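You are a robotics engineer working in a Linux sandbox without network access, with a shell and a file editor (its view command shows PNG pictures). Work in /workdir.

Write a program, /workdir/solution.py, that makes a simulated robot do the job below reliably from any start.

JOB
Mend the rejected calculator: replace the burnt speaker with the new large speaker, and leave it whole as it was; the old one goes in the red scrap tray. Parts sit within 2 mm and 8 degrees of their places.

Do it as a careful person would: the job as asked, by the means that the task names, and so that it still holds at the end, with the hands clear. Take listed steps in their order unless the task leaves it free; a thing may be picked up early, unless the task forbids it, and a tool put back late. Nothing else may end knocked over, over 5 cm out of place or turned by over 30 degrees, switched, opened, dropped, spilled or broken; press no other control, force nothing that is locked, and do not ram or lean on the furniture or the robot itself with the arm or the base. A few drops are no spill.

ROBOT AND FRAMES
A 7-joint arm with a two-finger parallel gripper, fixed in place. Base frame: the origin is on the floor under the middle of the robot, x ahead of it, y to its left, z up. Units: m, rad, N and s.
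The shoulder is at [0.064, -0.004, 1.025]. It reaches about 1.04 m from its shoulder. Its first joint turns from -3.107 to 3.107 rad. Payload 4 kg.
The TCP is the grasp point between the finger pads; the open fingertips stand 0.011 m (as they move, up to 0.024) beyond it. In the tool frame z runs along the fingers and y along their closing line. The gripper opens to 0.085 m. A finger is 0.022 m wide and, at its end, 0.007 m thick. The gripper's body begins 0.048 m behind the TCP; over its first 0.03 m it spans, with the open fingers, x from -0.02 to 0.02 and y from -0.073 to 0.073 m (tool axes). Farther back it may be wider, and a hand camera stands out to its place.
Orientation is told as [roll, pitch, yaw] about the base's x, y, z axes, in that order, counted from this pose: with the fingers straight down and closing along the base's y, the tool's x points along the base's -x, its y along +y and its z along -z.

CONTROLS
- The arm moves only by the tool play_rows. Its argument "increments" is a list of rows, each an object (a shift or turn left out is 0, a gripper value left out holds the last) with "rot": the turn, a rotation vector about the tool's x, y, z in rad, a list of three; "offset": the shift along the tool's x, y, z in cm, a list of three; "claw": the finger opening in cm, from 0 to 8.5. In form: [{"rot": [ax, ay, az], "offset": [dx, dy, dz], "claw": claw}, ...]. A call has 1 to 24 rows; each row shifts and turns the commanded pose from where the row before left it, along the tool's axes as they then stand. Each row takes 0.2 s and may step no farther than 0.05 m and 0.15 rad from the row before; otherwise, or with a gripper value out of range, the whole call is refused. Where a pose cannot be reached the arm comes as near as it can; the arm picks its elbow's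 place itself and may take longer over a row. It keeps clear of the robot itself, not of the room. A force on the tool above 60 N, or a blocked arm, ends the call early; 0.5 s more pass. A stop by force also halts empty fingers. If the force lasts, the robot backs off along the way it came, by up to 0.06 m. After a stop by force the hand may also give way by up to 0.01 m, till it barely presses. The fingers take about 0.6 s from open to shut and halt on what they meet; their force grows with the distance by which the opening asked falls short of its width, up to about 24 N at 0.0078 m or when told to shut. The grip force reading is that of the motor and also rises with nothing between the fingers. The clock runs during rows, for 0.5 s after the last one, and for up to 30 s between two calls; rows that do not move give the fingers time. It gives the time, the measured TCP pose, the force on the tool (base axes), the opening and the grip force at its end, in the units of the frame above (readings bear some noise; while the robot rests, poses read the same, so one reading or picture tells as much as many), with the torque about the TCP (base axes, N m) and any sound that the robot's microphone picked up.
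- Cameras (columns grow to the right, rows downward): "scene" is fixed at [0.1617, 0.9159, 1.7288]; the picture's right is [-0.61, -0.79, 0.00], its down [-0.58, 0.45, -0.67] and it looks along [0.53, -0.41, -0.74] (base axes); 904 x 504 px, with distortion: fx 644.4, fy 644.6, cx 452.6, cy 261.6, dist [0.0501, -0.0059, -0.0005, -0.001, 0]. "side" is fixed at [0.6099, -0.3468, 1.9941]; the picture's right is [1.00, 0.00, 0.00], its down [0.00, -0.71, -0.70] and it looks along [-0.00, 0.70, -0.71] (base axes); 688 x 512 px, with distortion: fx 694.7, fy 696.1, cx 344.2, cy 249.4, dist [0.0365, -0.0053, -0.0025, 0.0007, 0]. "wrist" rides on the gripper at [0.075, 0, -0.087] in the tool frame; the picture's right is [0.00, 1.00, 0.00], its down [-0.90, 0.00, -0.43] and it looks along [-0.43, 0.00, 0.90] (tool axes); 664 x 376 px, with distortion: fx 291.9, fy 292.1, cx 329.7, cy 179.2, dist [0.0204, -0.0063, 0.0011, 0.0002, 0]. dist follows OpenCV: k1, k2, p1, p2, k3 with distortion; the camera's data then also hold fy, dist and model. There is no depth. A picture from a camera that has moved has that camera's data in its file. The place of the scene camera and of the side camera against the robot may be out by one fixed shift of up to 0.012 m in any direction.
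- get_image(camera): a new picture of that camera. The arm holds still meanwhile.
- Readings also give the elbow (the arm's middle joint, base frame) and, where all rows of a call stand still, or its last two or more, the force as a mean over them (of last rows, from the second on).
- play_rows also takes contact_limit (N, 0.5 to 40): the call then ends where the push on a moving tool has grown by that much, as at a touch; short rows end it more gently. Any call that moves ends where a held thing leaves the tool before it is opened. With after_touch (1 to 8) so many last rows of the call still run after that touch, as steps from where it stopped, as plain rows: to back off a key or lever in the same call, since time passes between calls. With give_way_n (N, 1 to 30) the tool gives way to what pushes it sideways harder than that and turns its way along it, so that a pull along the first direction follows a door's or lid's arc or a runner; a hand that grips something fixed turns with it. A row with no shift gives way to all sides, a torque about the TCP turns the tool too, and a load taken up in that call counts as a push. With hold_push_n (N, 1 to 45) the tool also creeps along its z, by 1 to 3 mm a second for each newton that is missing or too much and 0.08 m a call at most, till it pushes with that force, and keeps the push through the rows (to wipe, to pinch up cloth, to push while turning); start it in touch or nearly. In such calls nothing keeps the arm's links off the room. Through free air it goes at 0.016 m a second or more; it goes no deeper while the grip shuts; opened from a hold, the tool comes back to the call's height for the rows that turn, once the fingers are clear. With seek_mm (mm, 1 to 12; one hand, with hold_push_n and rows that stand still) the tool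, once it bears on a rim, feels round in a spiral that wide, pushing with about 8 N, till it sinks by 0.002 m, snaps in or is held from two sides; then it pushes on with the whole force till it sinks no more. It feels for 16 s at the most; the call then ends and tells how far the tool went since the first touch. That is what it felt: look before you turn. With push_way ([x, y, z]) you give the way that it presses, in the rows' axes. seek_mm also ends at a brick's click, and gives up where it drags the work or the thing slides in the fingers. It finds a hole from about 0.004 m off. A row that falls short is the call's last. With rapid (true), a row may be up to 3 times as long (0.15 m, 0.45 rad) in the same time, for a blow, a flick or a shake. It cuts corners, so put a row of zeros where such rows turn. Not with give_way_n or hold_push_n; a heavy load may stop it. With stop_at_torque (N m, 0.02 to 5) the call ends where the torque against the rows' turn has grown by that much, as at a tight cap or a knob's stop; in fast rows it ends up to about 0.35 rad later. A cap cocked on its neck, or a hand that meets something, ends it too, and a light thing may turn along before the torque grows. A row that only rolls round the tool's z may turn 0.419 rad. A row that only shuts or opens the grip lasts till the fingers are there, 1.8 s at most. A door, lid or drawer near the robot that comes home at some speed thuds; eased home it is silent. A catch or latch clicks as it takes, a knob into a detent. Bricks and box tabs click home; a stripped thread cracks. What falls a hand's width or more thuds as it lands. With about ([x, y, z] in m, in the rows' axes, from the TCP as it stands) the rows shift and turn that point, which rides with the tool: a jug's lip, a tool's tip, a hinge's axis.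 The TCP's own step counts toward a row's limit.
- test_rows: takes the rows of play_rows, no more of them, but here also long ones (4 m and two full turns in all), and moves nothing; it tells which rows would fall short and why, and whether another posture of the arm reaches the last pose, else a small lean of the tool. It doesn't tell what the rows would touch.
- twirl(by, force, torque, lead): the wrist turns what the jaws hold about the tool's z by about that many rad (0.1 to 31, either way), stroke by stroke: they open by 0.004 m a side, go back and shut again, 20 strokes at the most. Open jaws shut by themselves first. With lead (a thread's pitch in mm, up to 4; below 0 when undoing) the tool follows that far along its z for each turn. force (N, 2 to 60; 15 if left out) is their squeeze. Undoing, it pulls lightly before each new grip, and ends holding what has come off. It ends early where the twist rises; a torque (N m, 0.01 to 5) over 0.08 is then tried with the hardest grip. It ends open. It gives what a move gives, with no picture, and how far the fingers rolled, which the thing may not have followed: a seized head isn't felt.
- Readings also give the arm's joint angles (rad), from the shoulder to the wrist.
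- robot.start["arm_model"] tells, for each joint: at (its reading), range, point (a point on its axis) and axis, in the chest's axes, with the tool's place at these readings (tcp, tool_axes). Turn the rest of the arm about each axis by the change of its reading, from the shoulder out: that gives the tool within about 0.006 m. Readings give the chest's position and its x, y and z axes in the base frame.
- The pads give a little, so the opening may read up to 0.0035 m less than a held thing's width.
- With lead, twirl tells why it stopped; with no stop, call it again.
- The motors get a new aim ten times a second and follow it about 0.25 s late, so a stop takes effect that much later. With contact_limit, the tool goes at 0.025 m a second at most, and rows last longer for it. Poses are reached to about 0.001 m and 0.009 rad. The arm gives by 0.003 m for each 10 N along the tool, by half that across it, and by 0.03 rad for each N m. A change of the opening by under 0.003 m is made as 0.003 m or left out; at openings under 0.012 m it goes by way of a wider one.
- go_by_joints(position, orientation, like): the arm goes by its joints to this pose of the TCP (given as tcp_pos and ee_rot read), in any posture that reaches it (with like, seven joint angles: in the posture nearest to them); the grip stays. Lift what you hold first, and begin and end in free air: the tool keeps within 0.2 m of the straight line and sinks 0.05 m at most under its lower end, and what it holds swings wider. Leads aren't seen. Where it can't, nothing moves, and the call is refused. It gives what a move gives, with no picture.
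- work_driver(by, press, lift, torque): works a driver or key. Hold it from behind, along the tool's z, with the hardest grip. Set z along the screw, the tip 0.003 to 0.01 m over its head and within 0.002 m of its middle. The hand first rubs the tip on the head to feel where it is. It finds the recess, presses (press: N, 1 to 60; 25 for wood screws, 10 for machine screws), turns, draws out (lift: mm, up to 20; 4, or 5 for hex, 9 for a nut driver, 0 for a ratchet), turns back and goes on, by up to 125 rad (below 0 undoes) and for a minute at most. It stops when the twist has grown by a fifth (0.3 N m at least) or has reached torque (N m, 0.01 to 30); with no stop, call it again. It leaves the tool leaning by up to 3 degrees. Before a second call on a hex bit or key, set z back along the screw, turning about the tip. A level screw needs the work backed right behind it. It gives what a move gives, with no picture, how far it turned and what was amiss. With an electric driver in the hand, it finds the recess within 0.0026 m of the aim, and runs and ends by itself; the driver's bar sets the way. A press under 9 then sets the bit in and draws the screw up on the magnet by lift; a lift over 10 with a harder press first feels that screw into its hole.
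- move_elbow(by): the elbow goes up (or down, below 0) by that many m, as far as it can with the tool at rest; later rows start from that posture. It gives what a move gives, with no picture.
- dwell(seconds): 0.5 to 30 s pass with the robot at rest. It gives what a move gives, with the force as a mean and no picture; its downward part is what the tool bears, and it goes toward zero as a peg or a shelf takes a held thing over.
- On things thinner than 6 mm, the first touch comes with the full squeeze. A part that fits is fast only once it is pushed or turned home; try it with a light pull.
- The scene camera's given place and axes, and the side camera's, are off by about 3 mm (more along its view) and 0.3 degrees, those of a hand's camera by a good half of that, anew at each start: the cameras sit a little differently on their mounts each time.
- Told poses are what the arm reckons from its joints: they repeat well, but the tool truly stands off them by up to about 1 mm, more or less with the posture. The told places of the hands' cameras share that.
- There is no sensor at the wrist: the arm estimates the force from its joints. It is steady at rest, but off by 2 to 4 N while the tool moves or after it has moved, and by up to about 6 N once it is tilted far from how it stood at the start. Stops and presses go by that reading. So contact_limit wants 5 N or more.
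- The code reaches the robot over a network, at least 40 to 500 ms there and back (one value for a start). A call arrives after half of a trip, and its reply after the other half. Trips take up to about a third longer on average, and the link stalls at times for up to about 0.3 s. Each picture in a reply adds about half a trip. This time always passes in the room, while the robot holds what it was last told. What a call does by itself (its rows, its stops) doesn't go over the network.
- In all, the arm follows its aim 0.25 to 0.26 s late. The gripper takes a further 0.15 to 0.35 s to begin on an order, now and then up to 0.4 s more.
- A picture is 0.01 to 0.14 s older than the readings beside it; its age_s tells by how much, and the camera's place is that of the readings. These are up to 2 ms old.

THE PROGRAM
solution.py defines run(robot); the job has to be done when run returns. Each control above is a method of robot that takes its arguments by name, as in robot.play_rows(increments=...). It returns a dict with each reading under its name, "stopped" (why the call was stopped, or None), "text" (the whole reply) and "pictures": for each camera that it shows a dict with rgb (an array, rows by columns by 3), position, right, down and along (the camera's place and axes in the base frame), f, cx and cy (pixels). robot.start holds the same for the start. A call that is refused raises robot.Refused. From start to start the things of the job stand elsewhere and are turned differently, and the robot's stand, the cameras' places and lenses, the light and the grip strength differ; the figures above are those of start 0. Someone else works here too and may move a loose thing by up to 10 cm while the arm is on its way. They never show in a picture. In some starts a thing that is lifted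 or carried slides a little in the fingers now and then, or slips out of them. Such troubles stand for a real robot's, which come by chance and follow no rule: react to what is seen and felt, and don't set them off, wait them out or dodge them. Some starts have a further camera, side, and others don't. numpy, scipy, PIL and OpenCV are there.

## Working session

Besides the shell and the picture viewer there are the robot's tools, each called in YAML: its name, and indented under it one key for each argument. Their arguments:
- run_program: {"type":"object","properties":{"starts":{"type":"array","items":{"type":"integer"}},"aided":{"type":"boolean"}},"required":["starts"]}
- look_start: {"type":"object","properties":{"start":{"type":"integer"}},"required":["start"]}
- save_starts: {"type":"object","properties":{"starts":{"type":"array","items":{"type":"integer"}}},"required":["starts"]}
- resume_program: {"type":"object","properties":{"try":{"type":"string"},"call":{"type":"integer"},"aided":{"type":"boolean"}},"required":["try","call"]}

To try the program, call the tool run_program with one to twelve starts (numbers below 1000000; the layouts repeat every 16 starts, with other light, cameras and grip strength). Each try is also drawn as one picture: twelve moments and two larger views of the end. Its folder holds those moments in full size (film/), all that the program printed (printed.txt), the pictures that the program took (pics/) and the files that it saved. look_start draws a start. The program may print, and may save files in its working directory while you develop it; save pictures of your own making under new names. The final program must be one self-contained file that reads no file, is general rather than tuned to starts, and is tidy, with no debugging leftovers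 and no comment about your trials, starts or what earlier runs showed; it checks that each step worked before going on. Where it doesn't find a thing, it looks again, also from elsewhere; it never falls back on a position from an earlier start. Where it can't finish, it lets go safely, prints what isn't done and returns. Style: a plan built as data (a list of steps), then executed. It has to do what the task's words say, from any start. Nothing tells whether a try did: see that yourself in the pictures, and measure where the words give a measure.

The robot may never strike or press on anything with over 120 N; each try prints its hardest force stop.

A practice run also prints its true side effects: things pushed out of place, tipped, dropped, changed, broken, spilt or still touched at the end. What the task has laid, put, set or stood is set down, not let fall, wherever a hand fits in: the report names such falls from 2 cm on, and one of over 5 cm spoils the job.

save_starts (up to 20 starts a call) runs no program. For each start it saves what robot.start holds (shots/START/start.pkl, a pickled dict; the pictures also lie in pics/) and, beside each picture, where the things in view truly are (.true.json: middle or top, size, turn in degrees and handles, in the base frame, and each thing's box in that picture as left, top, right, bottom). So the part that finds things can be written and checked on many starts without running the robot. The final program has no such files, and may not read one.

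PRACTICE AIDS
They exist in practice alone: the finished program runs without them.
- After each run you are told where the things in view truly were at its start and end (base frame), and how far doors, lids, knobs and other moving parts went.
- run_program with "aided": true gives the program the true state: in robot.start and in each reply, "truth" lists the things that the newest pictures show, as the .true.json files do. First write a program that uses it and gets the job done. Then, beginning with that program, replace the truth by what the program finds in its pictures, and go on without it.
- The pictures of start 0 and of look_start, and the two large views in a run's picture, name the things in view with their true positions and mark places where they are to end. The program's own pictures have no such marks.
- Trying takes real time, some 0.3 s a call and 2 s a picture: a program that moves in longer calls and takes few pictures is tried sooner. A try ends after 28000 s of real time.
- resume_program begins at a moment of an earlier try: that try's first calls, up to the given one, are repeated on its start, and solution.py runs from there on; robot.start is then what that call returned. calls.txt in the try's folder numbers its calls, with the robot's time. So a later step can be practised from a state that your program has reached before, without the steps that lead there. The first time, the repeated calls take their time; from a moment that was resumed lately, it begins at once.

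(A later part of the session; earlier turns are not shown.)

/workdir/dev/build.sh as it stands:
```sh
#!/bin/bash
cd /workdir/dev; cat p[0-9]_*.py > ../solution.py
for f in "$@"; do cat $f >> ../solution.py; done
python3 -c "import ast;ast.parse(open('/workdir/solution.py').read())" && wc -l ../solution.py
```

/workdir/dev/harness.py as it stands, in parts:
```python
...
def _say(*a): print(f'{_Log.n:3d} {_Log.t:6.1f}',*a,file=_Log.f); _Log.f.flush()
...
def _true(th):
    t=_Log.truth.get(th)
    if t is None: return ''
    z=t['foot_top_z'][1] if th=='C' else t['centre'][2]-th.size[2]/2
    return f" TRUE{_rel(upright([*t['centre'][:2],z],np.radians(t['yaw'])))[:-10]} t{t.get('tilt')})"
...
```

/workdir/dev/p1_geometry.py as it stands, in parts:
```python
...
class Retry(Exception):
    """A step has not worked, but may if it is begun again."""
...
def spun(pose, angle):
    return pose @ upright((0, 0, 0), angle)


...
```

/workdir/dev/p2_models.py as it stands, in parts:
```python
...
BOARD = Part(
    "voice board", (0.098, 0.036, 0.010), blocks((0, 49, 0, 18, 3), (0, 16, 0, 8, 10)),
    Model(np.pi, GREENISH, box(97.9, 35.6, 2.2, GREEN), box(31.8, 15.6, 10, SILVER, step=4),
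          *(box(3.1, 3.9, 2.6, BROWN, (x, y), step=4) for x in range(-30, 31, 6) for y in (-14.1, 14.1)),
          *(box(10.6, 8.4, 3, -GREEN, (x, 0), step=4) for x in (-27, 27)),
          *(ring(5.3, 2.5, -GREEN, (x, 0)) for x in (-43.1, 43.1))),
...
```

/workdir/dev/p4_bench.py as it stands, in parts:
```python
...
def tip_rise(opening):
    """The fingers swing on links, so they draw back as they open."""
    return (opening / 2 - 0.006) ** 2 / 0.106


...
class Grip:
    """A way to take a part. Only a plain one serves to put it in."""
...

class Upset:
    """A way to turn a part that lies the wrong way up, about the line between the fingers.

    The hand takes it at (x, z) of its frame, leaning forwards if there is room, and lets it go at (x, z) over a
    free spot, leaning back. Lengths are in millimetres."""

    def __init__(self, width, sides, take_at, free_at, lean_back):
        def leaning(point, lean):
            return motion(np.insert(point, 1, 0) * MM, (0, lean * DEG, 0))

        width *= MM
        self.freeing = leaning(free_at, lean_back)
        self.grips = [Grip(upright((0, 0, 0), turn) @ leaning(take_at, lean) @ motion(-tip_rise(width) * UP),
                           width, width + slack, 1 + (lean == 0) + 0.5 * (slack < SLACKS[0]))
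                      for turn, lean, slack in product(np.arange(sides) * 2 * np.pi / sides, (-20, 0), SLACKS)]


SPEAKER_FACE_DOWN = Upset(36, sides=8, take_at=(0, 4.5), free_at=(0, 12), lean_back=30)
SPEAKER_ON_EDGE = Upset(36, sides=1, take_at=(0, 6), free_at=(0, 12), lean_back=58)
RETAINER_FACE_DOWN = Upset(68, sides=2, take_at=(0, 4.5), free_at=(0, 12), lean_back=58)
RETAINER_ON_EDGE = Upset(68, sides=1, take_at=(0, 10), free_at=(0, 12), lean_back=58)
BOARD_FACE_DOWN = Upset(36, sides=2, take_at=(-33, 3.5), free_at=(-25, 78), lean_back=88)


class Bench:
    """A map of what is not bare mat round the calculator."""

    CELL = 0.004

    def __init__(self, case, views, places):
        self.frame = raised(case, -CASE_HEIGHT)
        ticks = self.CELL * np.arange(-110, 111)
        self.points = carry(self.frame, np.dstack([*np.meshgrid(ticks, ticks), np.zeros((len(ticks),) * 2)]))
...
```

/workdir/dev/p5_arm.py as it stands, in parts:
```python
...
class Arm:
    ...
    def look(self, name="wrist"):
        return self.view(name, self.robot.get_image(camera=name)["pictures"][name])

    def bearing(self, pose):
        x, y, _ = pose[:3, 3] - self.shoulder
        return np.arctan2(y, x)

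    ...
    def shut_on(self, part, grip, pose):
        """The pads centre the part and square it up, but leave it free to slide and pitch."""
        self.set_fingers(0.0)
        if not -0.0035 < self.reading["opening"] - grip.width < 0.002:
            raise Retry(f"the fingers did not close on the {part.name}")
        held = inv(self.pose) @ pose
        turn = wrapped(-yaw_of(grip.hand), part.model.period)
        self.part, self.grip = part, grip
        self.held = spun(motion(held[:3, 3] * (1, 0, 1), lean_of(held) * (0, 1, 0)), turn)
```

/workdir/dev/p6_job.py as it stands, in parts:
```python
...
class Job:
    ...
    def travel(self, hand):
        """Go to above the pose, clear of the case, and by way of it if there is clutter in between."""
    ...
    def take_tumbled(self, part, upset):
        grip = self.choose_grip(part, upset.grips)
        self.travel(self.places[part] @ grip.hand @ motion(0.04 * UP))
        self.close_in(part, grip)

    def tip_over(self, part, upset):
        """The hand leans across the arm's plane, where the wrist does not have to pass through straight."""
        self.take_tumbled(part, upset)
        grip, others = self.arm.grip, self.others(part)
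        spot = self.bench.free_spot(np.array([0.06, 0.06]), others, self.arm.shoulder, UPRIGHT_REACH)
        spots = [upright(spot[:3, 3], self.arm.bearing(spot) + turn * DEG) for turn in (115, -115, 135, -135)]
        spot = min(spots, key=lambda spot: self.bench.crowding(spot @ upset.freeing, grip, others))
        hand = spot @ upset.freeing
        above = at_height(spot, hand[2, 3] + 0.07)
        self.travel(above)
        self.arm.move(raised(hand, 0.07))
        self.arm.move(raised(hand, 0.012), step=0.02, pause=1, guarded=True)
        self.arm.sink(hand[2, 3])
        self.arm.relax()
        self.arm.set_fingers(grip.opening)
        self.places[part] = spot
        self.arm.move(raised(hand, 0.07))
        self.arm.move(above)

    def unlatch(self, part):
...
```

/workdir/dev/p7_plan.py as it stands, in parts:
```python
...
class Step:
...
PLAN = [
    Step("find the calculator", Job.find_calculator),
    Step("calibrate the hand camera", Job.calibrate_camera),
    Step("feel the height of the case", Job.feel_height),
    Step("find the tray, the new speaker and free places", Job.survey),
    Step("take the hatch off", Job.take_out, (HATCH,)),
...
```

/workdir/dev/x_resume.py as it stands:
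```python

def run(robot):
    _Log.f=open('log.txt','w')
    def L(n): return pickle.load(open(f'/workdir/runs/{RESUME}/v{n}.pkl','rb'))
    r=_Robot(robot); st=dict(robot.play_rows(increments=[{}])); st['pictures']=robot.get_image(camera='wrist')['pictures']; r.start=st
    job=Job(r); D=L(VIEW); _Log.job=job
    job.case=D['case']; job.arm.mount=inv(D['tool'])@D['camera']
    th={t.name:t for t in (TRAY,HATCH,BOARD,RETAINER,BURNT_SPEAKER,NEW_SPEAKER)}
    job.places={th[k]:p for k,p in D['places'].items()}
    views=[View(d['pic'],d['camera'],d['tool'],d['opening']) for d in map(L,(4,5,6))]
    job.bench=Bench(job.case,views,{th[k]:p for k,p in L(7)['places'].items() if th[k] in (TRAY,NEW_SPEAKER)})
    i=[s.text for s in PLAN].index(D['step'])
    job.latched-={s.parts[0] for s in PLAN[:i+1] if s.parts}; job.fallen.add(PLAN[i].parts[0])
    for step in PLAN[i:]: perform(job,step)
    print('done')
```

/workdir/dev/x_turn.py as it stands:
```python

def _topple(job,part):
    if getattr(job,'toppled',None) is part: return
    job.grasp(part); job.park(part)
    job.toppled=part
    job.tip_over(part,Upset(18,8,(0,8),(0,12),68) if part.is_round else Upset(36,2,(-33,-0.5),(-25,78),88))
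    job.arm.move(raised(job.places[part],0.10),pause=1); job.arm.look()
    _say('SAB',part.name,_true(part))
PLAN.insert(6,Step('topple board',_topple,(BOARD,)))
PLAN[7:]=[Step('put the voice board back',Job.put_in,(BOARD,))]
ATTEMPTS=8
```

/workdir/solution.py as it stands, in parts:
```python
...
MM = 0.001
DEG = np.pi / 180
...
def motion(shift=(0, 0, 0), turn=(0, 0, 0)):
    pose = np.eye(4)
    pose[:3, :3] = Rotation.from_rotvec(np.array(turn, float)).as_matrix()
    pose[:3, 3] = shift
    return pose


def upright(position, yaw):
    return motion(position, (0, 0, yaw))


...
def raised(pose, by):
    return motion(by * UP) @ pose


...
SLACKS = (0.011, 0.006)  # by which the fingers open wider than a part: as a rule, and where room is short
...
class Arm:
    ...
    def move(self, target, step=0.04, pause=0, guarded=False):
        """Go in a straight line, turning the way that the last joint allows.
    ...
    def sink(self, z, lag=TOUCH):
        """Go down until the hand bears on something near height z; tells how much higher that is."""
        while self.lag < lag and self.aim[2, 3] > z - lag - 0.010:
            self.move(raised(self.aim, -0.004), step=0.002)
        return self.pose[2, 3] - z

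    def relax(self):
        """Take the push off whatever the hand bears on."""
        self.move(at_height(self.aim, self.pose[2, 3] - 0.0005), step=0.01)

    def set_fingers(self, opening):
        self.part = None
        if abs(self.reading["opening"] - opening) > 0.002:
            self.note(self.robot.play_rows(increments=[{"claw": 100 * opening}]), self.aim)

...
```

```bash
cd /workdir; awk '/STEP take the retainer/{exit} 1' runs/029_start123/log.txt | grep -v " settle\|   look\|op 8[45]" | grep -v "find.*m 0\.[0-4]" | cut -c1-150 | head -110
```

```text
  0    0.0 STEP take the voice board out
  1   95.3    arm (-159.4,-45.0,25.4 y-60.1 l-0.5,-0.0) lag 0.4 F[-0.1  0.4  0.1] op 0.0 q7 0.27 dev 0.09  
  2   96.6    arm (-159.5,-45.0,25.5 y-60.1 l-0.5,-0.0) lag 0.3 F[ 0.   0.4 -0.1] op 26.9 q7 0.27 dev 0.09  
  2   96.6  grip voice board [0.  0.  3.8] turn 0 w 16 op 27 odd 0.00 awk 0.10
  3   97.7    arm (-159.5,-44.7,32.7 y-60.1 l-0.5,-0.0) lag 0.2 F[ 0.4 -0.6 -1.4] op 26.9 q7 0.26 dev 0.09  
  4   98.9    arm (-159.0,-44.0,32.3 y-60.1 l-0.5,-0.0) lag -0.2 F[ 0.3 -0.6 -0.9] op 26.9 q7 0.26 dev 0.09  
 17  132.9  find (-141.7,-44.8,-35.0 y114.9 l-0.8,9.4) m 0.95 s 1.00
 17  132.9  find (-140.6,-45.0,-33.4 y115.2 l2.6,11.6) m 0.93 s 1.00
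 17  132.9  find (-141.3,-44.5,-35.3 y114.4 l-1.3,9.6) m 0.95 s 1.00
 17  132.9 EXC Moved the voice board has tumbled over
 18  139.8    arm (200.7,-40.8,175.5 y-0.1 l0.8,-0.3) lag 0.2 F[-0.2 -0.6  0. ] op 47.3 q7 1.78 dev 0.04  
 18  139.8  grip voice board [32.5 -0.   2.2] turn 180 w 36 op 47 odd 1.00 awk 2.70
 19  142.8    arm (-154.8,-1.3,24.3 y-62.3 l2.0,7.4) lag -0.7 F[ 1.7 -2.  -1.3] op 47.3 q7 0.26 dev 0.10  
 20  146.0    arm (-154.7,-14.4,-28.0 y-62.5 l-0.5,6.8) lag 3.0 F[2.5 1.2 2. ] op 47.3 q7 0.27 dev 0.12  
 21  147.9    arm (-158.4,-16.0,-26.1 y-62.4 l-1.2,7.3) lag 4.9 F[-1.2  0.3  4.5] op 36.5 q7 0.27 dev 0.12  
 22  149.6    arm (-154.5,-14.8,40.1 y-62.4 l0.8,7.2) lag -0.4 F[ 0.2 -1.4 -1.9] op 36.5 q7 0.26 dev 0.11  
 23  152.5    arm (-256.4,-75.9,108.0 y3.1 l2.6,1.5) lag 0.0 F[ 2.   0.3 -0.2] op 36.5 q7 1.18 dev 0.04  
 24  155.4    arm (-280.4,-76.2,109.1 y3.0 l-4.5,87.7) lag 1.1 F[ 0.1 -0.7 -2.1] op 36.5 q7 2.21 dev 1.12  
 25  158.7    arm (-280.6,-77.1,49.5 y3.0 l-4.6,87.7) lag -0.5 F[ 0.  -2.3 -3. ] op 36.0 q7 2.26 dev 1.16  
 26  159.8    arm (-281.0,-76.7,47.6 y3.2 l-4.8,87.9) lag 1.8 F[ 1.3 -0.4 -0.2] op 36.0 q7 2.26 dev 1.16  
 27  160.9    arm (-280.9,-76.7,47.4 y3.3 l-4.8,88.1) lag 5.7 F[ 0.7 -1.8  3.9] op 36.0 q7 2.26 dev 1.16  
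 27  160.9  sink 9.4
 28  161.9    arm (-281.4,-76.6,47.6 y3.2 l-4.7,87.9) lag 0.6 F[ 0.9  1.2 -1.4] op 36.0 q7 2.27 dev 1.16  
 29  163.2    arm (-281.1,-77.2,46.2 y3.0 l-4.6,87.8) lag -0.7 F[-1.  -0.1 -5.9] op 46.8 q7 2.26 dev 1.17  
 30  164.3    arm (-281.6,-77.3,107.8 y3.0 l-4.6,87.6) lag -0.2 F[ 0.  -0.8 -2.7] op 46.8 q7 2.22 dev 1.12  
 31  168.1    arm (-255.9,-76.2,107.0 y3.1 l2.7,1.5) lag -1.0 F[-1.2  0.7 -0.6] op 46.8 q7 1.17 dev 0.04  
 32  170.2    arm (-256.2,-76.0,107.7 y3.1 l2.7,1.4) lag -0.3 F[ 1.6 -1.  -0.9] op 26.9 q7 1.17 dev 0.04  
 32  170.2  grip voice board [0.  0.  3.8] turn 0 w 16 op 27 odd 0.00 awk 0.27
 33  171.8    arm (-256.7,-76.2,24.6 y3.1 l-0.1,-0.2) lag -0.4 F[ 1.1 -0.3  0.2] op 26.9 q7 1.17 dev 0.04  
 46  204.1  find (-329.6,-81.8,-36.0 y-175.4 l0.0,-0.0) m 0.95 s 0.70
 46  204.1  find (-327.2,-81.3,-37.9 y-175.4 l0.3,-0.8) m 0.96 s 1.00
 46  204.1  find (-329.2,-81.6,-36.0 y-175.6 l0.0,-0.0) m 0.96 s 0.76
 46  204.1 EXC Moved the voice board has tumbled over
 47  212.5    arm (199.9,-41.4,175.6 y-0.3 l0.9,-0.1) lag 0.3 F[ 0.9  1.9 -0.9] op 47.3 q7 1.78 dev 0.04  
 47  212.5  grip voice board [-32.5   0.    2.2] turn 0 w 36 op 47 odd 1.00 awk 0.99
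 48  218.1    arm (-263.0,-75.2,31.0 y-168.6 l-1.0,18.2) lag -0.0 F[ 1.4  0.8 -1. ] op 47.3 q7 -1.47 dev 0.40  
 49  219.3    arm (-281.6,-77.1,24.3 y-175.4 l-1.3,19.2) lag -0.7 F[ 0.8 -1.4 -1.8] op 47.3 q7 -1.61 dev 0.41  
 50  222.7    arm (-294.7,-78.0,-34.8 y-175.4 l-1.1,19.3) lag 0.4 F[-0.8  1.1 -0.9] op 47.3 q7 -1.57 dev 0.46  
 51  224.5    arm (-294.4,-78.1,-35.2 y-175.4 l-1.3,19.2) lag -0.2 F[-0.8  1.2 -1. ] op 36.0 q7 -1.57 dev 0.46  
 52  226.5    arm (-294.9,-78.4,61.8 y-175.4 l-1.3,19.2) lag -0.3 F[ 0.9 -1.4 -3.3] op 36.0 q7 -1.68 dev 0.35  
 53  230.3    arm (-270.9,-76.8,90.3 y-66.7 l0.9,8.3) lag 0.0 F[ 0.4 -1.5 -1.4] op 7.7 q7 0.04 dev 0.15  stopped in row 16: the held thing left the to
 53  230.3 EXC Dropped the voice board slipped out of the fingers
 54  231.7    arm (-271.0,-76.8,90.2 y-66.8 l1.0,8.3) lag -0.1 F[ 0.3 -1.6 -1.2] op 26.9 q7 0.04 dev 0.15  
 54  231.7  grip voice board [0.  0.  3.8] turn 0 w 16 op 27 odd 0.00 awk 1.47
 55  233.6    arm (-255.3,-110.7,93.6 y-68.2 l19.3,15.8) lag 0.8 F[-0.2  0.6 -1.5] op 26.9 q7 0.36 dev 0.50  
 68  273.8  find (-266.5,-30.6,-40.0 y74.1 l0.0,-0.0) m 0.93 s 0.88
 68  273.8  find (-266.2,-30.8,-40.0 y74.2 l0.0,0.0) m 0.97 s 1.00
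 68  273.8  find (-266.0,-30.9,-40.0 y74.1 l0.0,-0.0) m 0.93 s 1.00
 68  273.8 EXC Moved the voice board has tumbled over
 69  283.7    arm (200.5,-40.9,175.3 y-0.1 l0.9,-0.2) lag -0.2 F[ 1.2 -1.4 -0.3] op 47.3 q7 1.80 dev 0.06  
 69  283.7  grip voice board [33.  -0.   2.1] turn 180 w 36 op 47 odd 2.00 awk 0.18
 70  288.4    arm (-256.1,2.6,25.3 y-106.0 l10.7,5.3) lag 0.3 F[ 0.3 -0.5  0.4] op 47.3 q7 -0.61 dev 0.12  
 71  292.1    arm (-256.8,1.8,-36.2 y-106.1 l8.9,4.5) lag 1.6 F[0.5 0.4 4.1] op 47.3 q7 -0.62 dev 0.10  
 72  293.9    arm (-254.0,1.9,-35.5 y-106.3 l8.9,4.0) lag 1.6 F[ 1.5 -3.4  2.9] op 36.0 q7 -0.63 dev 0.10  
 73  296.5    arm (-257.7,1.3,36.8 y-106.3 l10.6,5.1) lag -1.8 F[ 0.4 -0.8 -1.8] op 36.0 q7 -0.63 dev 0.10  
 74  300.4    arm (-256.1,-75.7,108.1 y2.8 l2.5,1.4) lag 0.1 F[ 0.1 -2.2 -1.2] op 36.0 q7 1.20 dev 0.07  
 75  303.4    arm (-280.7,-77.5,108.2 y2.9 l-4.8,87.6) lag 0.2 F[ 0.5 -2.3 -2.4] op 36.0 q7 2.26 dev 1.16  
 76  306.7    arm (-281.2,-77.8,49.3 y3.0 l-4.9,87.8) lag -0.7 F[ 0.1  1.2 -2.3] op 36.0 q7 2.31 dev 1.22  
 77  307.8    arm (-281.2,-77.9,45.3 y2.9 l-4.7,87.8) lag -0.3 F[ 2.6  0.  -3.5] op 36.0 q7 2.31 dev 1.22  
 78  308.9    arm (-281.2,-77.9,42.2 y2.9 l-4.8,87.8) lag 0.6 F[ 2.2 -0.6  0.7] op 36.0 q7 2.31 dev 1.22  
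 79  310.0    arm (-281.1,-77.5,42.1 y2.8 l-4.8,87.9) lag 4.4 F[ 1.7 -1.3  5.2] op 36.0 q7 2.31 dev 1.22  
 79  310.0  sink 4.1
 80  310.9    arm (-281.2,-77.5,42.2 y2.9 l-4.8,87.9) lag 0.6 F[ 1.7 -0.5  2.1] op 36.0 q7 2.31 dev 1.22  
 81  312.3    arm (-281.3,-77.9,40.8 y2.9 l-4.8,87.9) lag -0.8 F[ 0.4 -1.8 -5.3] op 46.8 q7 2.31 dev 1.22  
 82  313.4    arm (-280.5,-77.9,107.0 y2.7 l-4.7,87.7) lag -1.0 F[ 1.9 -0.7 -3. ] op 46.8 q7 2.26 dev 1.17  
 83  316.6    arm (-256.6,-76.3,107.8 y3.1 l2.6,1.3) lag -0.2 F[ 1.5 -0.6  0.6] op 46.8 q7 1.20 dev 0.07  
 84  317.9    arm (-256.6,-76.5,107.7 y3.1 l2.5,1.3) lag -0.3 F[ 1.2 -0.6  0.7] op 26.9 q7 1.20 dev 0.07  
 84  317.9  grip voice board [0.  0.  3.8] turn 0 w 16 op 27 odd 0.00 awk 0.27
 85  319.7    arm (-256.1,-76.9,24.9 y3.1 l0.0,-0.0) lag -0.1 F[ 0.4 -1.3 -1.1] op 26.9 q7 1.21 dev 0.08  
 98  355.4  find (-314.7,-75.3,-40.0 y179.2 l0.0,-0.0) m 0.95 s 0.93
 98  355.4  find (-313.5,-75.0,-37.9 y179.3 l0.1,-0.8) m 0.97 s 1.00
 98  355.4  find (-314.7,-75.3,-40.0 y179.3 l0.0,-0.0) m 0.96 s 1.00
 98  355.4 EXC Moved the voice board has tumbled over
 99  364.0    arm (199.1,-41.9,175.1 y-0.1 l0.6,-0.2) lag 0.0 F[ 0.3 -0.1 -1.4] op 47.3 q7 1.82 dev 0.07  
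 99  364.0  grip voice board [-32.5   0.    2.2] turn 0 w 36 op 47 odd 1.00 awk 0.90
100  369.6    arm (-249.8,-73.0,29.9 y-173.9 l0.2,18.4) lag -1.1 F[ 0.  -2.2 -0.1] op 47.3 q7 -1.46 dev 0.49  
101  370.8    arm (-268.6,-74.7,23.8 y179.1 l0.3,19.2) lag -1.2 F[ 0.8  0.1 -0.2] op 47.3 q7 -1.60 dev 0.49  
102  374.2    arm (-282.1,-74.8,-35.2 y179.1 l0.4,19.2) lag 0.0 F[ 1.3 -0.7 -2.1] op 47.3 q7 -1.58 dev 0.53  
103  376.2    arm (-282.0,-74.7,-35.0 y179.1 l0.4,19.2) lag 0.2 F[ 1.2 -0.6 -1.9] op 36.0 q7 -1.58 dev 0.53  
104  378.2    arm (-281.4,-74.3,62.1 y179.1 l0.6,19.2) lag 0.0 F[ 1.2 -1.4 -0.3] op 21.6 q7 -1.68 dev 0.43  stopped in row 6: the held thing left the 
104  378.2 EXC Dropped the voice board slipped out of the fingers
105  379.5    arm (-281.6,-74.6,62.1 y179.1 l0.5,19.2) lag -0.0 F[ 1.5 -1.1 -0.8] op 26.9 q7 -1.68 dev 0.43  
105  379.5  grip voice board [0.  0.  3.8] turn 0 w 16 op 27 odd 0.00 awk 0.49
106  381.1    arm (-312.8,-74.0,78.2 y179.0 l6.3,2.8) lag -0.8 F[-0.2 -0.4  1.6] op 26.9 q7 -2.01 dev 0.14  
119  419.6  find (-251.6,-78.6,-36.0 y-179.7 l0.0,0.0) m 0.92 s 0.93
119  419.6  find (-249.6,-78.3,-40.0 y-179.8 l0.0,-0.0) m 0.96 s 0.93
119  419.6  find (-250.0,-78.5,-40.0 y-179.7 l0.0,-0.0) m 0.95 s 1.00
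119  419.6 EXC Moved the voice board has tumbled over
120  428.1    arm (199.8,-41.2,175.1 y-0.2 l1.0,-0.1) lag 0.4 F[-0.6 -2.8  0.7] op 47.3 q7 1.86 dev 0.12  
120  428.1  grip voice board [33.  -0.   2.1] turn 180 w 36 op 47 odd 2.00 awk 0.81
121  431.8    arm (-283.2,-78.0,25.2 y0.0 l1.6,0.8) lag 0.2 F[-1.1  0.1 -1. ] op 47.3 q7 1.15 dev 0.11  
122  435.3    arm (-283.3,-78.0,-38.2 y0.0 l0.3,-0.1) lag -0.3 F[-0.4 -0.9  2.3] op 47.3 q7 1.15 dev 0.10  
123  437.1    arm (-283.2,-78.5,-38.3 y0.1 l-0.2,0.2) lag -0.3 F[-0.8 -1.   0. ] op 36.0 q7 1.15 dev 0.10  
124  438.9    arm (-282.8,-78.0,33.3 y0.0 l1.7,0.9) lag -0.4 F[-0.3 -1.4 -0.8] op 36.0 q7 1.15 dev 0.11  
125  440.4    arm (-256.3,-75.3,108.5 y3.1 l2.2,1.3) lag 0.5 F[-1.1 -1.3 -0.1] op 36.0 q7 1.22 dev 0.08  
126  443.4    arm (-281.2,-77.0,108.1 y3.2 l-4.8,88.1) lag 0.1 F[-1.1  0.3 -2.9] op 36.0 q7 2.29 dev 1.19  
127  446.7    arm (-281.3,-77.7,49.4 y3.2 l-4.8,87.9) lag -0.6 F[-0.6 -0.7 -2.5] op 36.0 q7 2.33 dev 1.23  
128  447.8    arm (-281.2,-77.8,46.4 y3.2 l-4.8,87.9) lag 0.7 F[ 0.2 -0.9 -1.8] op 36.0 q7 2.33 dev 1.23  
129  448.9    arm (-281.1,-77.7,46.3 y3.2 l-4.8,88.0) lag 4.6 F[ 0.1 -2.5  2.8] op 36.0 q7 2.33 dev 1.23  
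129  448.9  sink 8.3
130  449.8    arm (-281.3,-77.8,46.3 y3.2 l-4.9,88.0) lag 0.5 F[ 0.1 -1.3 -0.2] op 36.0 q7 2.33 dev 1.23  
131  451.1    arm (-281.1,-77.5,45.4 y3.3 l-5.0,87.9) lag -0.4 F[-0.1 -0.3 -2.4] op 47.5 q7 2.33 dev 1.23  
132  452.2    arm (-281.4,-77.9,107.7 y2.8 l-4.7,87.6) lag -0.3 F[ 0.4  0.5 -2.7] op 47.5 q7 2.29 dev 1.19  
133  455.4    arm (-255.9,-76.1,108.8 y3.0 l2.6,1.5) lag 0.8 F[-0.5  0.4  0.1] op 47.5 q7 1.23 dev 0.10  
134  456.7    arm (-255.9,-76.3,108.4 y3.1 l2.5,1.6) lag 0.4 F[-0.5  0.5  0. ] op 26.9 q7 1.23 dev 0.10  
134  456.7  grip voice board [0.  0.  3.8] turn 0 w 16 op 27 odd 0.00 awk 0.27
135  458.3    arm (-256.6,-76.5,25.1 y3.1 l-0.3,-0.0) lag 0.1 F[-0.7 -0.5  1.6] op 26.9 q7 1.24 dev 0.11  
148  494.0  find (-325.7,-79.7,-36.0 y-176.2 l0.0,-0.0) m 0.95 s 0.74
148  494.0  find (-322.7,-78.7,-36.8 y-176.2 l1.3,-1.1) m 0.96 s 1.00
148  494.0  find (-324.7,-79.1,-40.0 y-176.3 l0.0,-0.0) m 0.96 s 0.87
```

```bash
cd /workdir; python3 - <<'E'
def sub(f,a,b):
    s=open(f).read(); assert s.count(a)==1,(f,a,s.count(a)); open(f,'w').write(s.replace(a,b))
s=open('dev/p4_bench.py').read()
a=s.index('class Upset:'); b=s.index('class Bench:')
s=s[:a]+'''class Upset:
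    """A way to turn over a part that lies the wrong way up, about the line between the fingers.

    The hand takes it, stands it on a free spot, and drags it on from there before letting it go. Places are
    x and z (mm) and the hand's lean (degrees); where room is short, it takes the part without leaning."""

    def __init__(self, width, sides, take_at, stand_at, drag=(0, 0)):
        def pose(x, z, lean=0):
            return motion((x * MM, 0, z * MM), (0, lean * DEG, 0))

        width *= MM
        self.standing, self.drag = pose(*stand_at), pose(*drag)[:3, 3]
        self.grips = []
        for side, odd, slack in product(range(sides), (0, 1), SLACKS):
            hand = upright((0, 0, 0), 2 * np.pi * side / sides) @ pose(*take_at[:3 - odd]) @ pose(0, -tip_rise(width) / MM)
            self.grips.append(Grip(hand, width, width + slack, 1 + odd + 0.5 * (slack < SLACKS[0])))


SPEAKER_FACE_DOWN = Upset(36, sides=8, take_at=(0, 4.5, -20), stand_at=(0, 12, 30))
SPEAKER_ON_EDGE = Upset(36, sides=1, take_at=(0, 6, -20), stand_at=(0, 12, 58))
RETAINER_FACE_DOWN = Upset(68, sides=2, take_at=(0, 4.5, -20), stand_at=(0, 12, 58))
RETAINER_ON_EDGE = Upset(68, sides=1, take_at=(0, 10, -20), stand_at=(0, 12, 58))
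BOARD_FACE_DOWN = Upset(36, sides=2, take_at=(-33, 2.5, 0), stand_at=(-35, 82, 85), drag=(45, -12))


'''+s[b:]
open('dev/p4_bench.py','w').write(s)
s=open('dev/p6_job.py').read().replace('upset.freeing','upset.standing'); open('dev/p6_job.py','w').write(s)
sub('dev/p6_job.py','''        self.arm.sink(hand[2, 3])
        self.arm.relax()
        self.arm.set_fingers(grip.opening)
        self.places[part] = spot
        self.arm.move(raised(hand, 0.07))
''','''        self.arm.sink(hand[2, 3])
        self.arm.move(motion(spot[:3, :3] @ upset.drag) @ self.arm.aim, step=0.005)
        self.arm.relax()
        self.arm.set_fingers(grip.opening)
        self.places[part] = spot
        self.arm.move(raised(self.arm.aim, 0.07))
''')
sub('dev/x_turn.py','Upset(18,8,(0,8),(0,12),68) if part.is_round else Upset(36,2,(-33,-0.5),(-25,78),88)','Upset(18,8,(0,8,-20),(0,12,68)) if part.is_round else Upset(36,2,(-38,-1,0),(-35,87,85),(45,-12))')
E
dev/build.sh harness.py x_resume.py; echo "RESUME='027_start123'; VIEW=15" >> solution.py
```

```text
1497 ../solution.py
```

resume_program:
  try: "027_start123"
  call: 66
  aided: true

```text
start 123: the program ran to its end; ended at 308 s after 171 calls; force stops 0; side effects: none; picture: runs/030_start123/film.png
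truly, at the start (base frame, m): large speaker middle [0.553, 0.381, 0.767], turned -6.0 degrees; service hatch middle [0.498, 0.555, 0.804], turned -45.0 degrees; red scrap tray top [0.696, 0.406, 0.764], turned -71.0 degrees
truly, at the end (base frame, m): large speaker middle [0.498, 0.555, 0.777], turned 40.0 degrees; speaker retainer middle [0.498, 0.555, 0.779], turned -45.0 degrees; voice board middle [0.498, 0.555, 0.791], turned -45.0 degrees; service hatch middle [0.498, 0.555, 0.804], turned -45.0 degrees; burnt speaker middle [0.695, 0.406, 0.771], turned -33.0 degrees; red scrap tray top [0.696, 0.406, 0.764], turned -71.0 degrees; rejected calculator middle [0.498, 0.555, 0.783], turned -45.0 degrees; marker pen middle [0.679, 0.679, 0.769], turned -39.0 degrees; hand brush middle [0.735, 0.523, 0.799], turned -42.0 degrees; scrap tray middle [0.696, 0.406, 0.772], turned -71.0 degrees; cross screwdriver middle [0.728, 0.729, 0.775], turned -49.0 degrees; pliers middle [0.781, 0.779, 0.768], turned -37.0 degrees; desk fan vanes middle [0.536, 0.948, 1.025], turned to 0.0 degrees (shut 0.0, open 180.0); desk fan speed dial middle [0.508, 0.943, 0.807], turned to 0.0 degrees (shut 0.0, open 120.0); desk fan middle [0.577, 0.956, 0.959], turned -80.0 degrees
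truly, parts that move: desk fan speed dial turns from 0 (shut) to 120 (open) degrees: 0 at the start, 0 to 0 on the way, 0 at the end; desk fan vanes turns from 0 (shut) to 180 (open) degrees: 0 at the start, 0 to 0 on the way, 0 at the end; top drawer unit drawer slides from 0 (shut) to 455 (open) mm: 0 at the start, 0 to 0 on the way, 0 at the end
take the voice board out: the voice board is not where it was
done
```

```bash
cd /workdir; awk '/STEP take the retainer/{exit} 1' runs/030_start123/log.txt | grep -v " settle\|   look\|op 8[45]" | grep -v "find.*m 0\.[0-4]" | cut -c1-150 | sed -n '7,50p'
```

```text
  5  100.4  find (-241.1,-68.2,-40.0 y90.0 l0.0,-0.0) m 0.90 s 1.00
  5  100.4  resight voice board False (-241.1,-68.2,-40.0 y-90.0 l0.0,-0.0)  TRUE(-241.1,-68.4,-38.8 y-90.2  t0)
  5  100.4 EXC Moved the voice board is not where it was
  5  100.4  grip voice board [0.  0.  3.8] turn 0 w 16 op 27 odd 0.00 awk 0.16
  6  103.8    arm (-240.8,-68.4,24.6 y-89.9 l0.2,0.3) lag -0.4 F[ 0.9 -0.3  0. ] op 26.9 q7 -0.37 dev 0.10  
  7  103.8  resight voice board True (-240.6,-67.9,-40.0 y-89.9 l0.0,-0.0)  TRUE(-241.1,-68.4,-38.8 y-90.2  t0)
  8  106.9    arm (-240.8,-67.5,-20.1 y-89.9 l0.2,0.3) lag 0.1 F[-0.7 -0.8  1.3] op 26.9 q7 -0.35 dev 0.12  
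  9  106.9  resight voice board True (-240.6,-67.9,-40.0 y-90.0 l-0.0,-0.0)  TRUE(-241.1,-68.4,-38.8 y-90.2  t0)
 10  108.8    arm (-240.8,-68.3,-36.7 y-89.9 l0.2,0.3) lag -0.5 F[ 0.  -1.4 -0.5] op 26.9 q7 -0.35 dev 0.12  
 11  110.3    arm (-240.8,-68.2,-36.3 y-89.9 l0.2,0.3) lag 0.2 F[ 0.5 -1.2 -0.6] op 16.1 q7 -0.35 dev 0.12  
 12  111.8    arm (-241.3,-67.8,16.1 y-89.9 l0.2,0.3) lag 0.2 F[-0.3 -1.2 -0.4] op 16.1 q7 -0.37 dev 0.10  
 13  113.0    arm (-239.8,-68.6,16.4 y-89.9 l0.2,0.3) lag 0.5 F[ 0.9 -0.7 -1.7] op 16.1 q7 -0.37 dev 0.10  
 14  113.0  infingers voice board (-239.5,-67.9,12.8 y-89.8 l-0.1,0.3) m 0.80 held [-0.4  0.7 -3.7] [-0.  -0.2  0.1]  TRUE(-239.7,-68.4,14.2 y-90.2  t
 15  114.7    arm (-240.8,-68.6,-28.0 y-89.9 l0.2,0.3) lag 0.3 F[-1.5 -1.5  0.9] op 16.1 q7 -0.35 dev 0.12  
 16  115.8    arm (-241.2,-68.3,-32.3 y-89.9 l0.2,0.3) lag 0.0 F[ 1.   0.6 -0.2] op 16.1 q7 -0.35 dev 0.12  
 17  117.0    arm (-241.1,-68.4,-36.2 y-89.9 l0.2,0.3) lag 0.1 F[ 1.5 -0.2  1. ] op 16.1 q7 -0.35 dev 0.12  
 18  118.1    arm (-241.1,-68.3,-36.3 y-89.9 l0.2,0.2) lag 4.0 F[ 1.2 -1.5  6.1] op 16.1 q7 -0.35 dev 0.11  
 18  118.1  sink 0.0
 19  119.0    arm (-241.1,-68.3,-36.3 y-89.9 l0.2,0.2) lag 0.5 F[ 1.7 -0.1  2.7] op 16.1 q7 -0.35 dev 0.12  
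 20  120.4    arm (-241.6,-68.5,-36.8 y-89.9 l0.2,0.3) lag 0.0 F[1.  1.  1.4] op 26.9 q7 -0.35 dev 0.12  
 21  122.1    arm (-240.5,-68.7,24.7 y-89.9 l0.2,0.2) lag -0.3 F[-1.7 -1.2 -2.1] op 26.9 q7 -0.38 dev 0.09  
 22  122.1  resight voice board True (-240.7,-67.8,-40.0 y-89.8 l0.0,-0.0)  TRUE(-241.1,-68.4,-38.8 y-90.2  t0)
```

```bash
cd /workdir; dev/build.sh harness.py x_turn.py
```

```text
1493 ../solution.py
```

run_program:
  starts: [5,7]
  aided: true

```text
start 5: the program ran to its end; ended at 143 s after 117 calls; force stops 0; side effects: none; picture: runs/031_start5/film.png
truly, at the start (base frame, m): large speaker middle [0.434, 0.295, 0.767], turned 1.0 degrees; service hatch middle [0.392, 0.449, 0.804], turned -45.0 degrees; red scrap tray top [0.567, 0.235, 0.764], turned -27.0 degrees; red reject bin middle [0.07, 0.778, 0.822], turned -45.0 degrees; rejected calculator middle [0.392, 0.449, 0.783], turned -45.0 degrees
truly, at the end (base frame, m): large speaker middle [0.434, 0.295, 0.767], turned 1.0 degrees; voice board middle [0.392, 0.45, 0.791], turned -45.0 degrees; service hatch middle [0.239, 0.534, 0.768], turned -135.0 degrees; red scrap tray top [0.567, 0.235, 0.764], turned -27.0 degrees; rejected calculator middle [0.392, 0.45, 0.783], turned -45.0 degrees; marker pen middle [0.573, 0.573, 0.769], turned -39.0 degrees; hand brush middle [0.629, 0.417, 0.799], turned -42.0 degrees; scrap tray middle [0.567, 0.235, 0.772], turned -27.0 degrees; cross screwdriver middle [0.622, 0.622, 0.775], turned -49.0 degrees; pliers middle [0.675, 0.672, 0.768], turned -37.0 degrees; top drawer unit drawer middle [0.475, 0.561, 0.503], slid to 0.0 (shut 0.0, open 0.455); desk fan middle [0.471, 0.85, 0.959], turned -80.0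 degrees; desk fan vanes middle [0.43, 0.842, 1.025], turned to 0.0 degrees (shut 0.0, open 180.0); masking tape middle [0.82, 0.495, 0.772], turned -45.0 degrees
truly, parts that move: desk fan vanes turns from 0 (shut) to 180 (open) degrees: 0 at the start, 0 to 0 on the way, 0 at the end; desk fan speed dial turns from 0 (shut) to 120 (open) degrees: 0 at the start, 0 to 0 on the way, 0 at the end; top drawer unit drawer slides from 0 (shut) to 455 (open) mm: 0 at the start, 0 to 0 on the way, 0 at the end
topple board: the fingers did not close on the voice board
put the voice board back: stopped in row 3: the held thing left the tool; the commanded pose is now the measured one
The calculator has its new speaker and is whole again; the burnt one is in the scrap tray.
calls 117 pics 26 t 143 cpu 7

start 7: the program ran to its end; ended at 153 s after 122 calls; force stops 0; side effects: none; picture: runs/031_start7/film.png
truly, at the start (base frame, m): large speaker middle [0.601, 0.352, 0.767], turned 114.0 degrees; service hatch middle [0.534, 0.52, 0.804], turned -45.0 degrees; red scrap tray top [0.703, 0.424, 0.764], turned -49.0 degrees
truly, at the end (base frame, m): large speaker middle [0.601, 0.352, 0.767], turned 114.0 degrees; speaker retainer middle [0.534, 0.52, 0.779], turned -45.0 degrees; voice board middle [0.534, 0.52, 0.791], turned -45.0 degrees; service hatch middle [0.382, 0.604, 0.768], turned -135.0 degrees; burnt speaker middle [0.533, 0.52, 0.777], turned -45.0 degrees; red scrap tray top [0.703, 0.424, 0.764], turned -49.0 degrees; rejected calculator middle [0.534, 0.52, 0.783], turned -45.0 degrees; scrap tray middle [0.703, 0.424, 0.772], turned -49.0 degrees; marker pen middle [0.714, 0.644, 0.769], turned -39.0 degrees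; hand brush middle [0.771, 0.488, 0.799], turned -42.0 degrees; cross screwdriver middle [0.763, 0.693, 0.775], turned -49.0 degrees; pliers middle [0.816, 0.743, 0.768], turned -37.0 degrees; top drawer unit drawer middle [0.617, 0.631, 0.503], slid to 0.0 (shut 0.0, open 0.455); desk fan speed dial middle [0.543, 0.908, 0.807], turned to 0.0 degrees (shut 0.0, open 120.0); desk fan middle [0.613, 0.92, 0.959], turned -80.0 degrees; desk fan vanes middle [0.572, 0.913, 1.025], turned to 0.0 degrees (shut 0.0, open 180.0)
truly, parts that move: desk fan vanes turns from 0 (shut) to 180 (open) degrees: 0 at the start, 0 to 0 on the way, 0 at the end; desk fan speed dial turns from 0 (shut) to 120 (open) degrees: 0 at the start, 0 to 0 on the way, 0 at the end; top drawer unit drawer slides from 0 (shut) to 455 (open) mm: 0 at the start, 0 to 0 on the way, 0 at the end
topple board: the fingers did not close on the voice board
put the voice board back: stopped in row 3: the held thing left the tool; the commanded pose is now the measured one
The calculator has its new speaker and is whole again; the burnt one is in the scrap tray.
calls 122 pics 27 t 153 cpu 6
```

```bash
cd /workdir; for s in 5 7; do echo == $s; awk '/STEP topple/{f=1} f' runs/031_start$s/log.txt | grep "SAB\| grip\|EXC\| sink\|thud\|l-\?[0-9.]*,-\?[5-8][0-9]\.\|l-\?[5-8][0-9]\." | cut -c1-130 | head -36; done
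```

```text
== 5
 72   89.7  grip voice board [0.  0.  3.8] turn 0 w 16 op 27 odd 0.00 awk 0.16
 85  105.0  sink 1.0
 90  110.0  grip voice board [-38.    0.   -2.4] turn 0 w 36 op 47 odd 1.00 awk 2.66
 93  116.4 EXC Retry the fingers did not close on the voice board
 94  117.4 EXC Retry stopped in row 3: the held thing left the tool; the commanded pose is now the measured one
 96  119.9  grip voice board [0.  0.  3.8] turn 0 w 16 op 27 odd 0.00 awk 0.16
112  138.3  sink 1.8
== 7
 73   96.1  grip voice board [0.  0.  3.8] turn 0 w 16 op 27 odd 0.00 awk 0.16
 86  110.8  sink 1.2
 91  116.1  grip voice board [-38.    0.   -2.4] turn 0 w 36 op 47 odd 1.00 awk 2.66
 94  122.5 EXC Retry the fingers did not close on the voice board
 95  123.6 EXC Retry stopped in row 3: the held thing left the tool; the commanded pose is now the measured one
 97  126.1  grip voice board [0.  0.  3.8] turn 0 w 16 op 27 odd 0.00 awk 0.16
115  146.6  sink 1.1
```

```bash
cd /workdir; python3 - <<'E'
def sub(f,a,b):
    s=open(f).read(); assert s.count(a)==1,(f,a,s.count(a)); open(f,'w').write(s.replace(a,b))
sub('dev/p5_arm.py','''< 0.002:
            raise Retry(f"the fingers did not close''','''< 0.002:
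            self.set_fingers(grip.opening)
            raise Retry(f"the fingers did not close''')
E
cat > dev/x_turn.py <<'E'

def _topple(job,part):
    if getattr(job,'toppled',None) is part: return
    job.toppled=part; arm=job.arm
    job.take_tumbled(part,Upset(16,2,(-10,3.8,0),(0,0,0)))
    spot=upright(job.places[part][:3,3],0); spot=spun(spot,arm.bearing(spot)+135*DEG)
    hand=spot@motion((-0.03,0,0.062),(0,94*DEG,0))
    job.travel(raised(spot,0.13)); arm.move(raised(hand,0.07)); arm.move(hand,step=0.01); arm.set_fingers(0.06)
    arm.move(motion(spot[:3,:3]@(0.06,0,0.01))@hand,step=0.01); arm.move(raised(arm.aim,0.07)); arm.move(raised(spot,0.13)); arm.look()
    _say('SAB',part.name,_true(part))
PLAN.insert(6,Step('topple board',_topple,(BOARD,)))
PLAN[7:]=[Step('put the voice board back',Job.put_in,(BOARD,))]
ATTEMPTS=6
E
dev/build.sh harness.py x_turn.py
```

```text
1496 ../solution.py
```

run_program:
  starts: [5,7]
  aided: true

```text
start 5: the program ran to its end; ended at 226 s after 147 calls; force stops 0; side effects: none; picture: runs/032_start5/film.png
truly, at the start (base frame, m): large speaker middle [0.434, 0.295, 0.767], turned 1.0 degrees; service hatch middle [0.392, 0.449, 0.804], turned -45.0 degrees; red scrap tray top [0.567, 0.235, 0.764], turned -27.0 degrees; red reject bin middle [0.07, 0.778, 0.822], turned -45.0 degrees; rejected calculator middle [0.392, 0.449, 0.783], turned -45.0 degrees
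truly, at the end (base frame, m): large speaker middle [0.434, 0.295, 0.767], turned 1.0 degrees; voice board middle [0.392, 0.449, 0.791], turned -45.0 degrees; service hatch middle [0.239, 0.534, 0.768], turned -135.0 degrees; red scrap tray top [0.567, 0.235, 0.764], turned -27.0 degrees; rejected calculator middle [0.392, 0.449, 0.783], turned -45.0 degrees; marker pen middle [0.573, 0.573, 0.769], turned -39.0 degrees; hand brush middle [0.629, 0.417, 0.799], turned -42.0 degrees; scrap tray middle [0.567, 0.235, 0.772], turned -27.0 degrees; cross screwdriver middle [0.622, 0.622, 0.775], turned -49.0 degrees; pliers middle [0.675, 0.672, 0.768], turned -37.0 degrees; top drawer unit drawer middle [0.475, 0.561, 0.503], slid to 0.0 (shut 0.0, open 0.455); desk fan middle [0.471, 0.85, 0.959], turned -80.0 degrees; desk fan vanes middle [0.43, 0.842, 1.025], turned to 0.0 degrees (shut 0.0, open 180.0); masking tape middle [0.82, 0.495, 0.772], turned -45.0 degrees
truly, parts that move: desk fan vanes turns from 0 (shut) to 180 (open) degrees: 0 at the start, 0 to 0 on the way, 0 at the end; desk fan speed dial turns from 0 (shut) to 120 (open) degrees: 0 at the start, 0 to 0 on the way, 0 at the end; top drawer unit drawer slides from 0 (shut) to 455 (open) mm: 0 at the start, 0 to 0 on the way, 0 at the end
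put the voice board back: the voice board has tumbled over
put the voice board back: the voice board is not where it was
put the voice board back: the voice board is not where it was
The calculator has its new speaker and is whole again; the burnt one is in the scrap tray.
calls 147 pics 33 t 225 cpu 25

start 7: the program ran to its end; ended at 226 s after 143 calls; force stops 0; side effects: none; picture: runs/032_start7/film.png
truly, at the start (base frame, m): large speaker middle [0.601, 0.352, 0.767], turned 114.0 degrees; service hatch middle [0.534, 0.52, 0.804], turned -45.0 degrees; red scrap tray top [0.703, 0.424, 0.764], turned -49.0 degrees
truly, at the end (base frame, m): large speaker middle [0.601, 0.352, 0.767], turned 114.0 degrees; speaker retainer middle [0.534, 0.52, 0.779], turned -45.0 degrees; voice board middle [0.534, 0.52, 0.791], turned -45.0 degrees; service hatch middle [0.381, 0.605, 0.768], turned -135.0 degrees; burnt speaker middle [0.533, 0.52, 0.777], turned -45.0 degrees; red scrap tray top [0.703, 0.424, 0.764], turned -49.0 degrees; rejected calculator middle [0.534, 0.52, 0.783], turned -45.0 degrees; scrap tray middle [0.703, 0.424, 0.772], turned -49.0 degrees; marker pen middle [0.714, 0.644, 0.769], turned -39.0 degrees; hand brush middle [0.771, 0.488, 0.799], turned -42.0 degrees; cross screwdriver middle [0.763, 0.693, 0.775], turned -49.0 degrees; pliers middle [0.816, 0.743, 0.768], turned -37.0 degrees; top drawer unit drawer middle [0.617, 0.631, 0.503], slid to 0.0 (shut 0.0, open 0.455); desk fan speed dial middle [0.543, 0.908, 0.807], turned to 0.0 degrees (shut 0.0, open 120.0); desk fan middle [0.613, 0.92, 0.959], turned -80.0 degrees; desk fan vanes middle [0.572, 0.913, 1.025], turned to 0.0 degrees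 (shut 0.0, open 180.0)
truly, parts that move: desk fan vanes turns from 0 (shut) to 180 (open) degrees: 0 at the start, 0 to 0 on the way, 0 at the end; desk fan speed dial turns from 0 (shut) to 120 (open) degrees: 0 at the start, 0 to 0 on the way, 0 at the end; top drawer unit drawer slides from 0 (shut) to 455 (open) mm: 0 at the start, 0 to 0 on the way, 0 at the end
put the voice board back: the voice board has tumbled over
put the voice board back: the voice board is not where it was
The calculator has its new speaker and is whole again; the burnt one is in the scrap tray.
calls 143 pics 30 t 226 cpu 23
```

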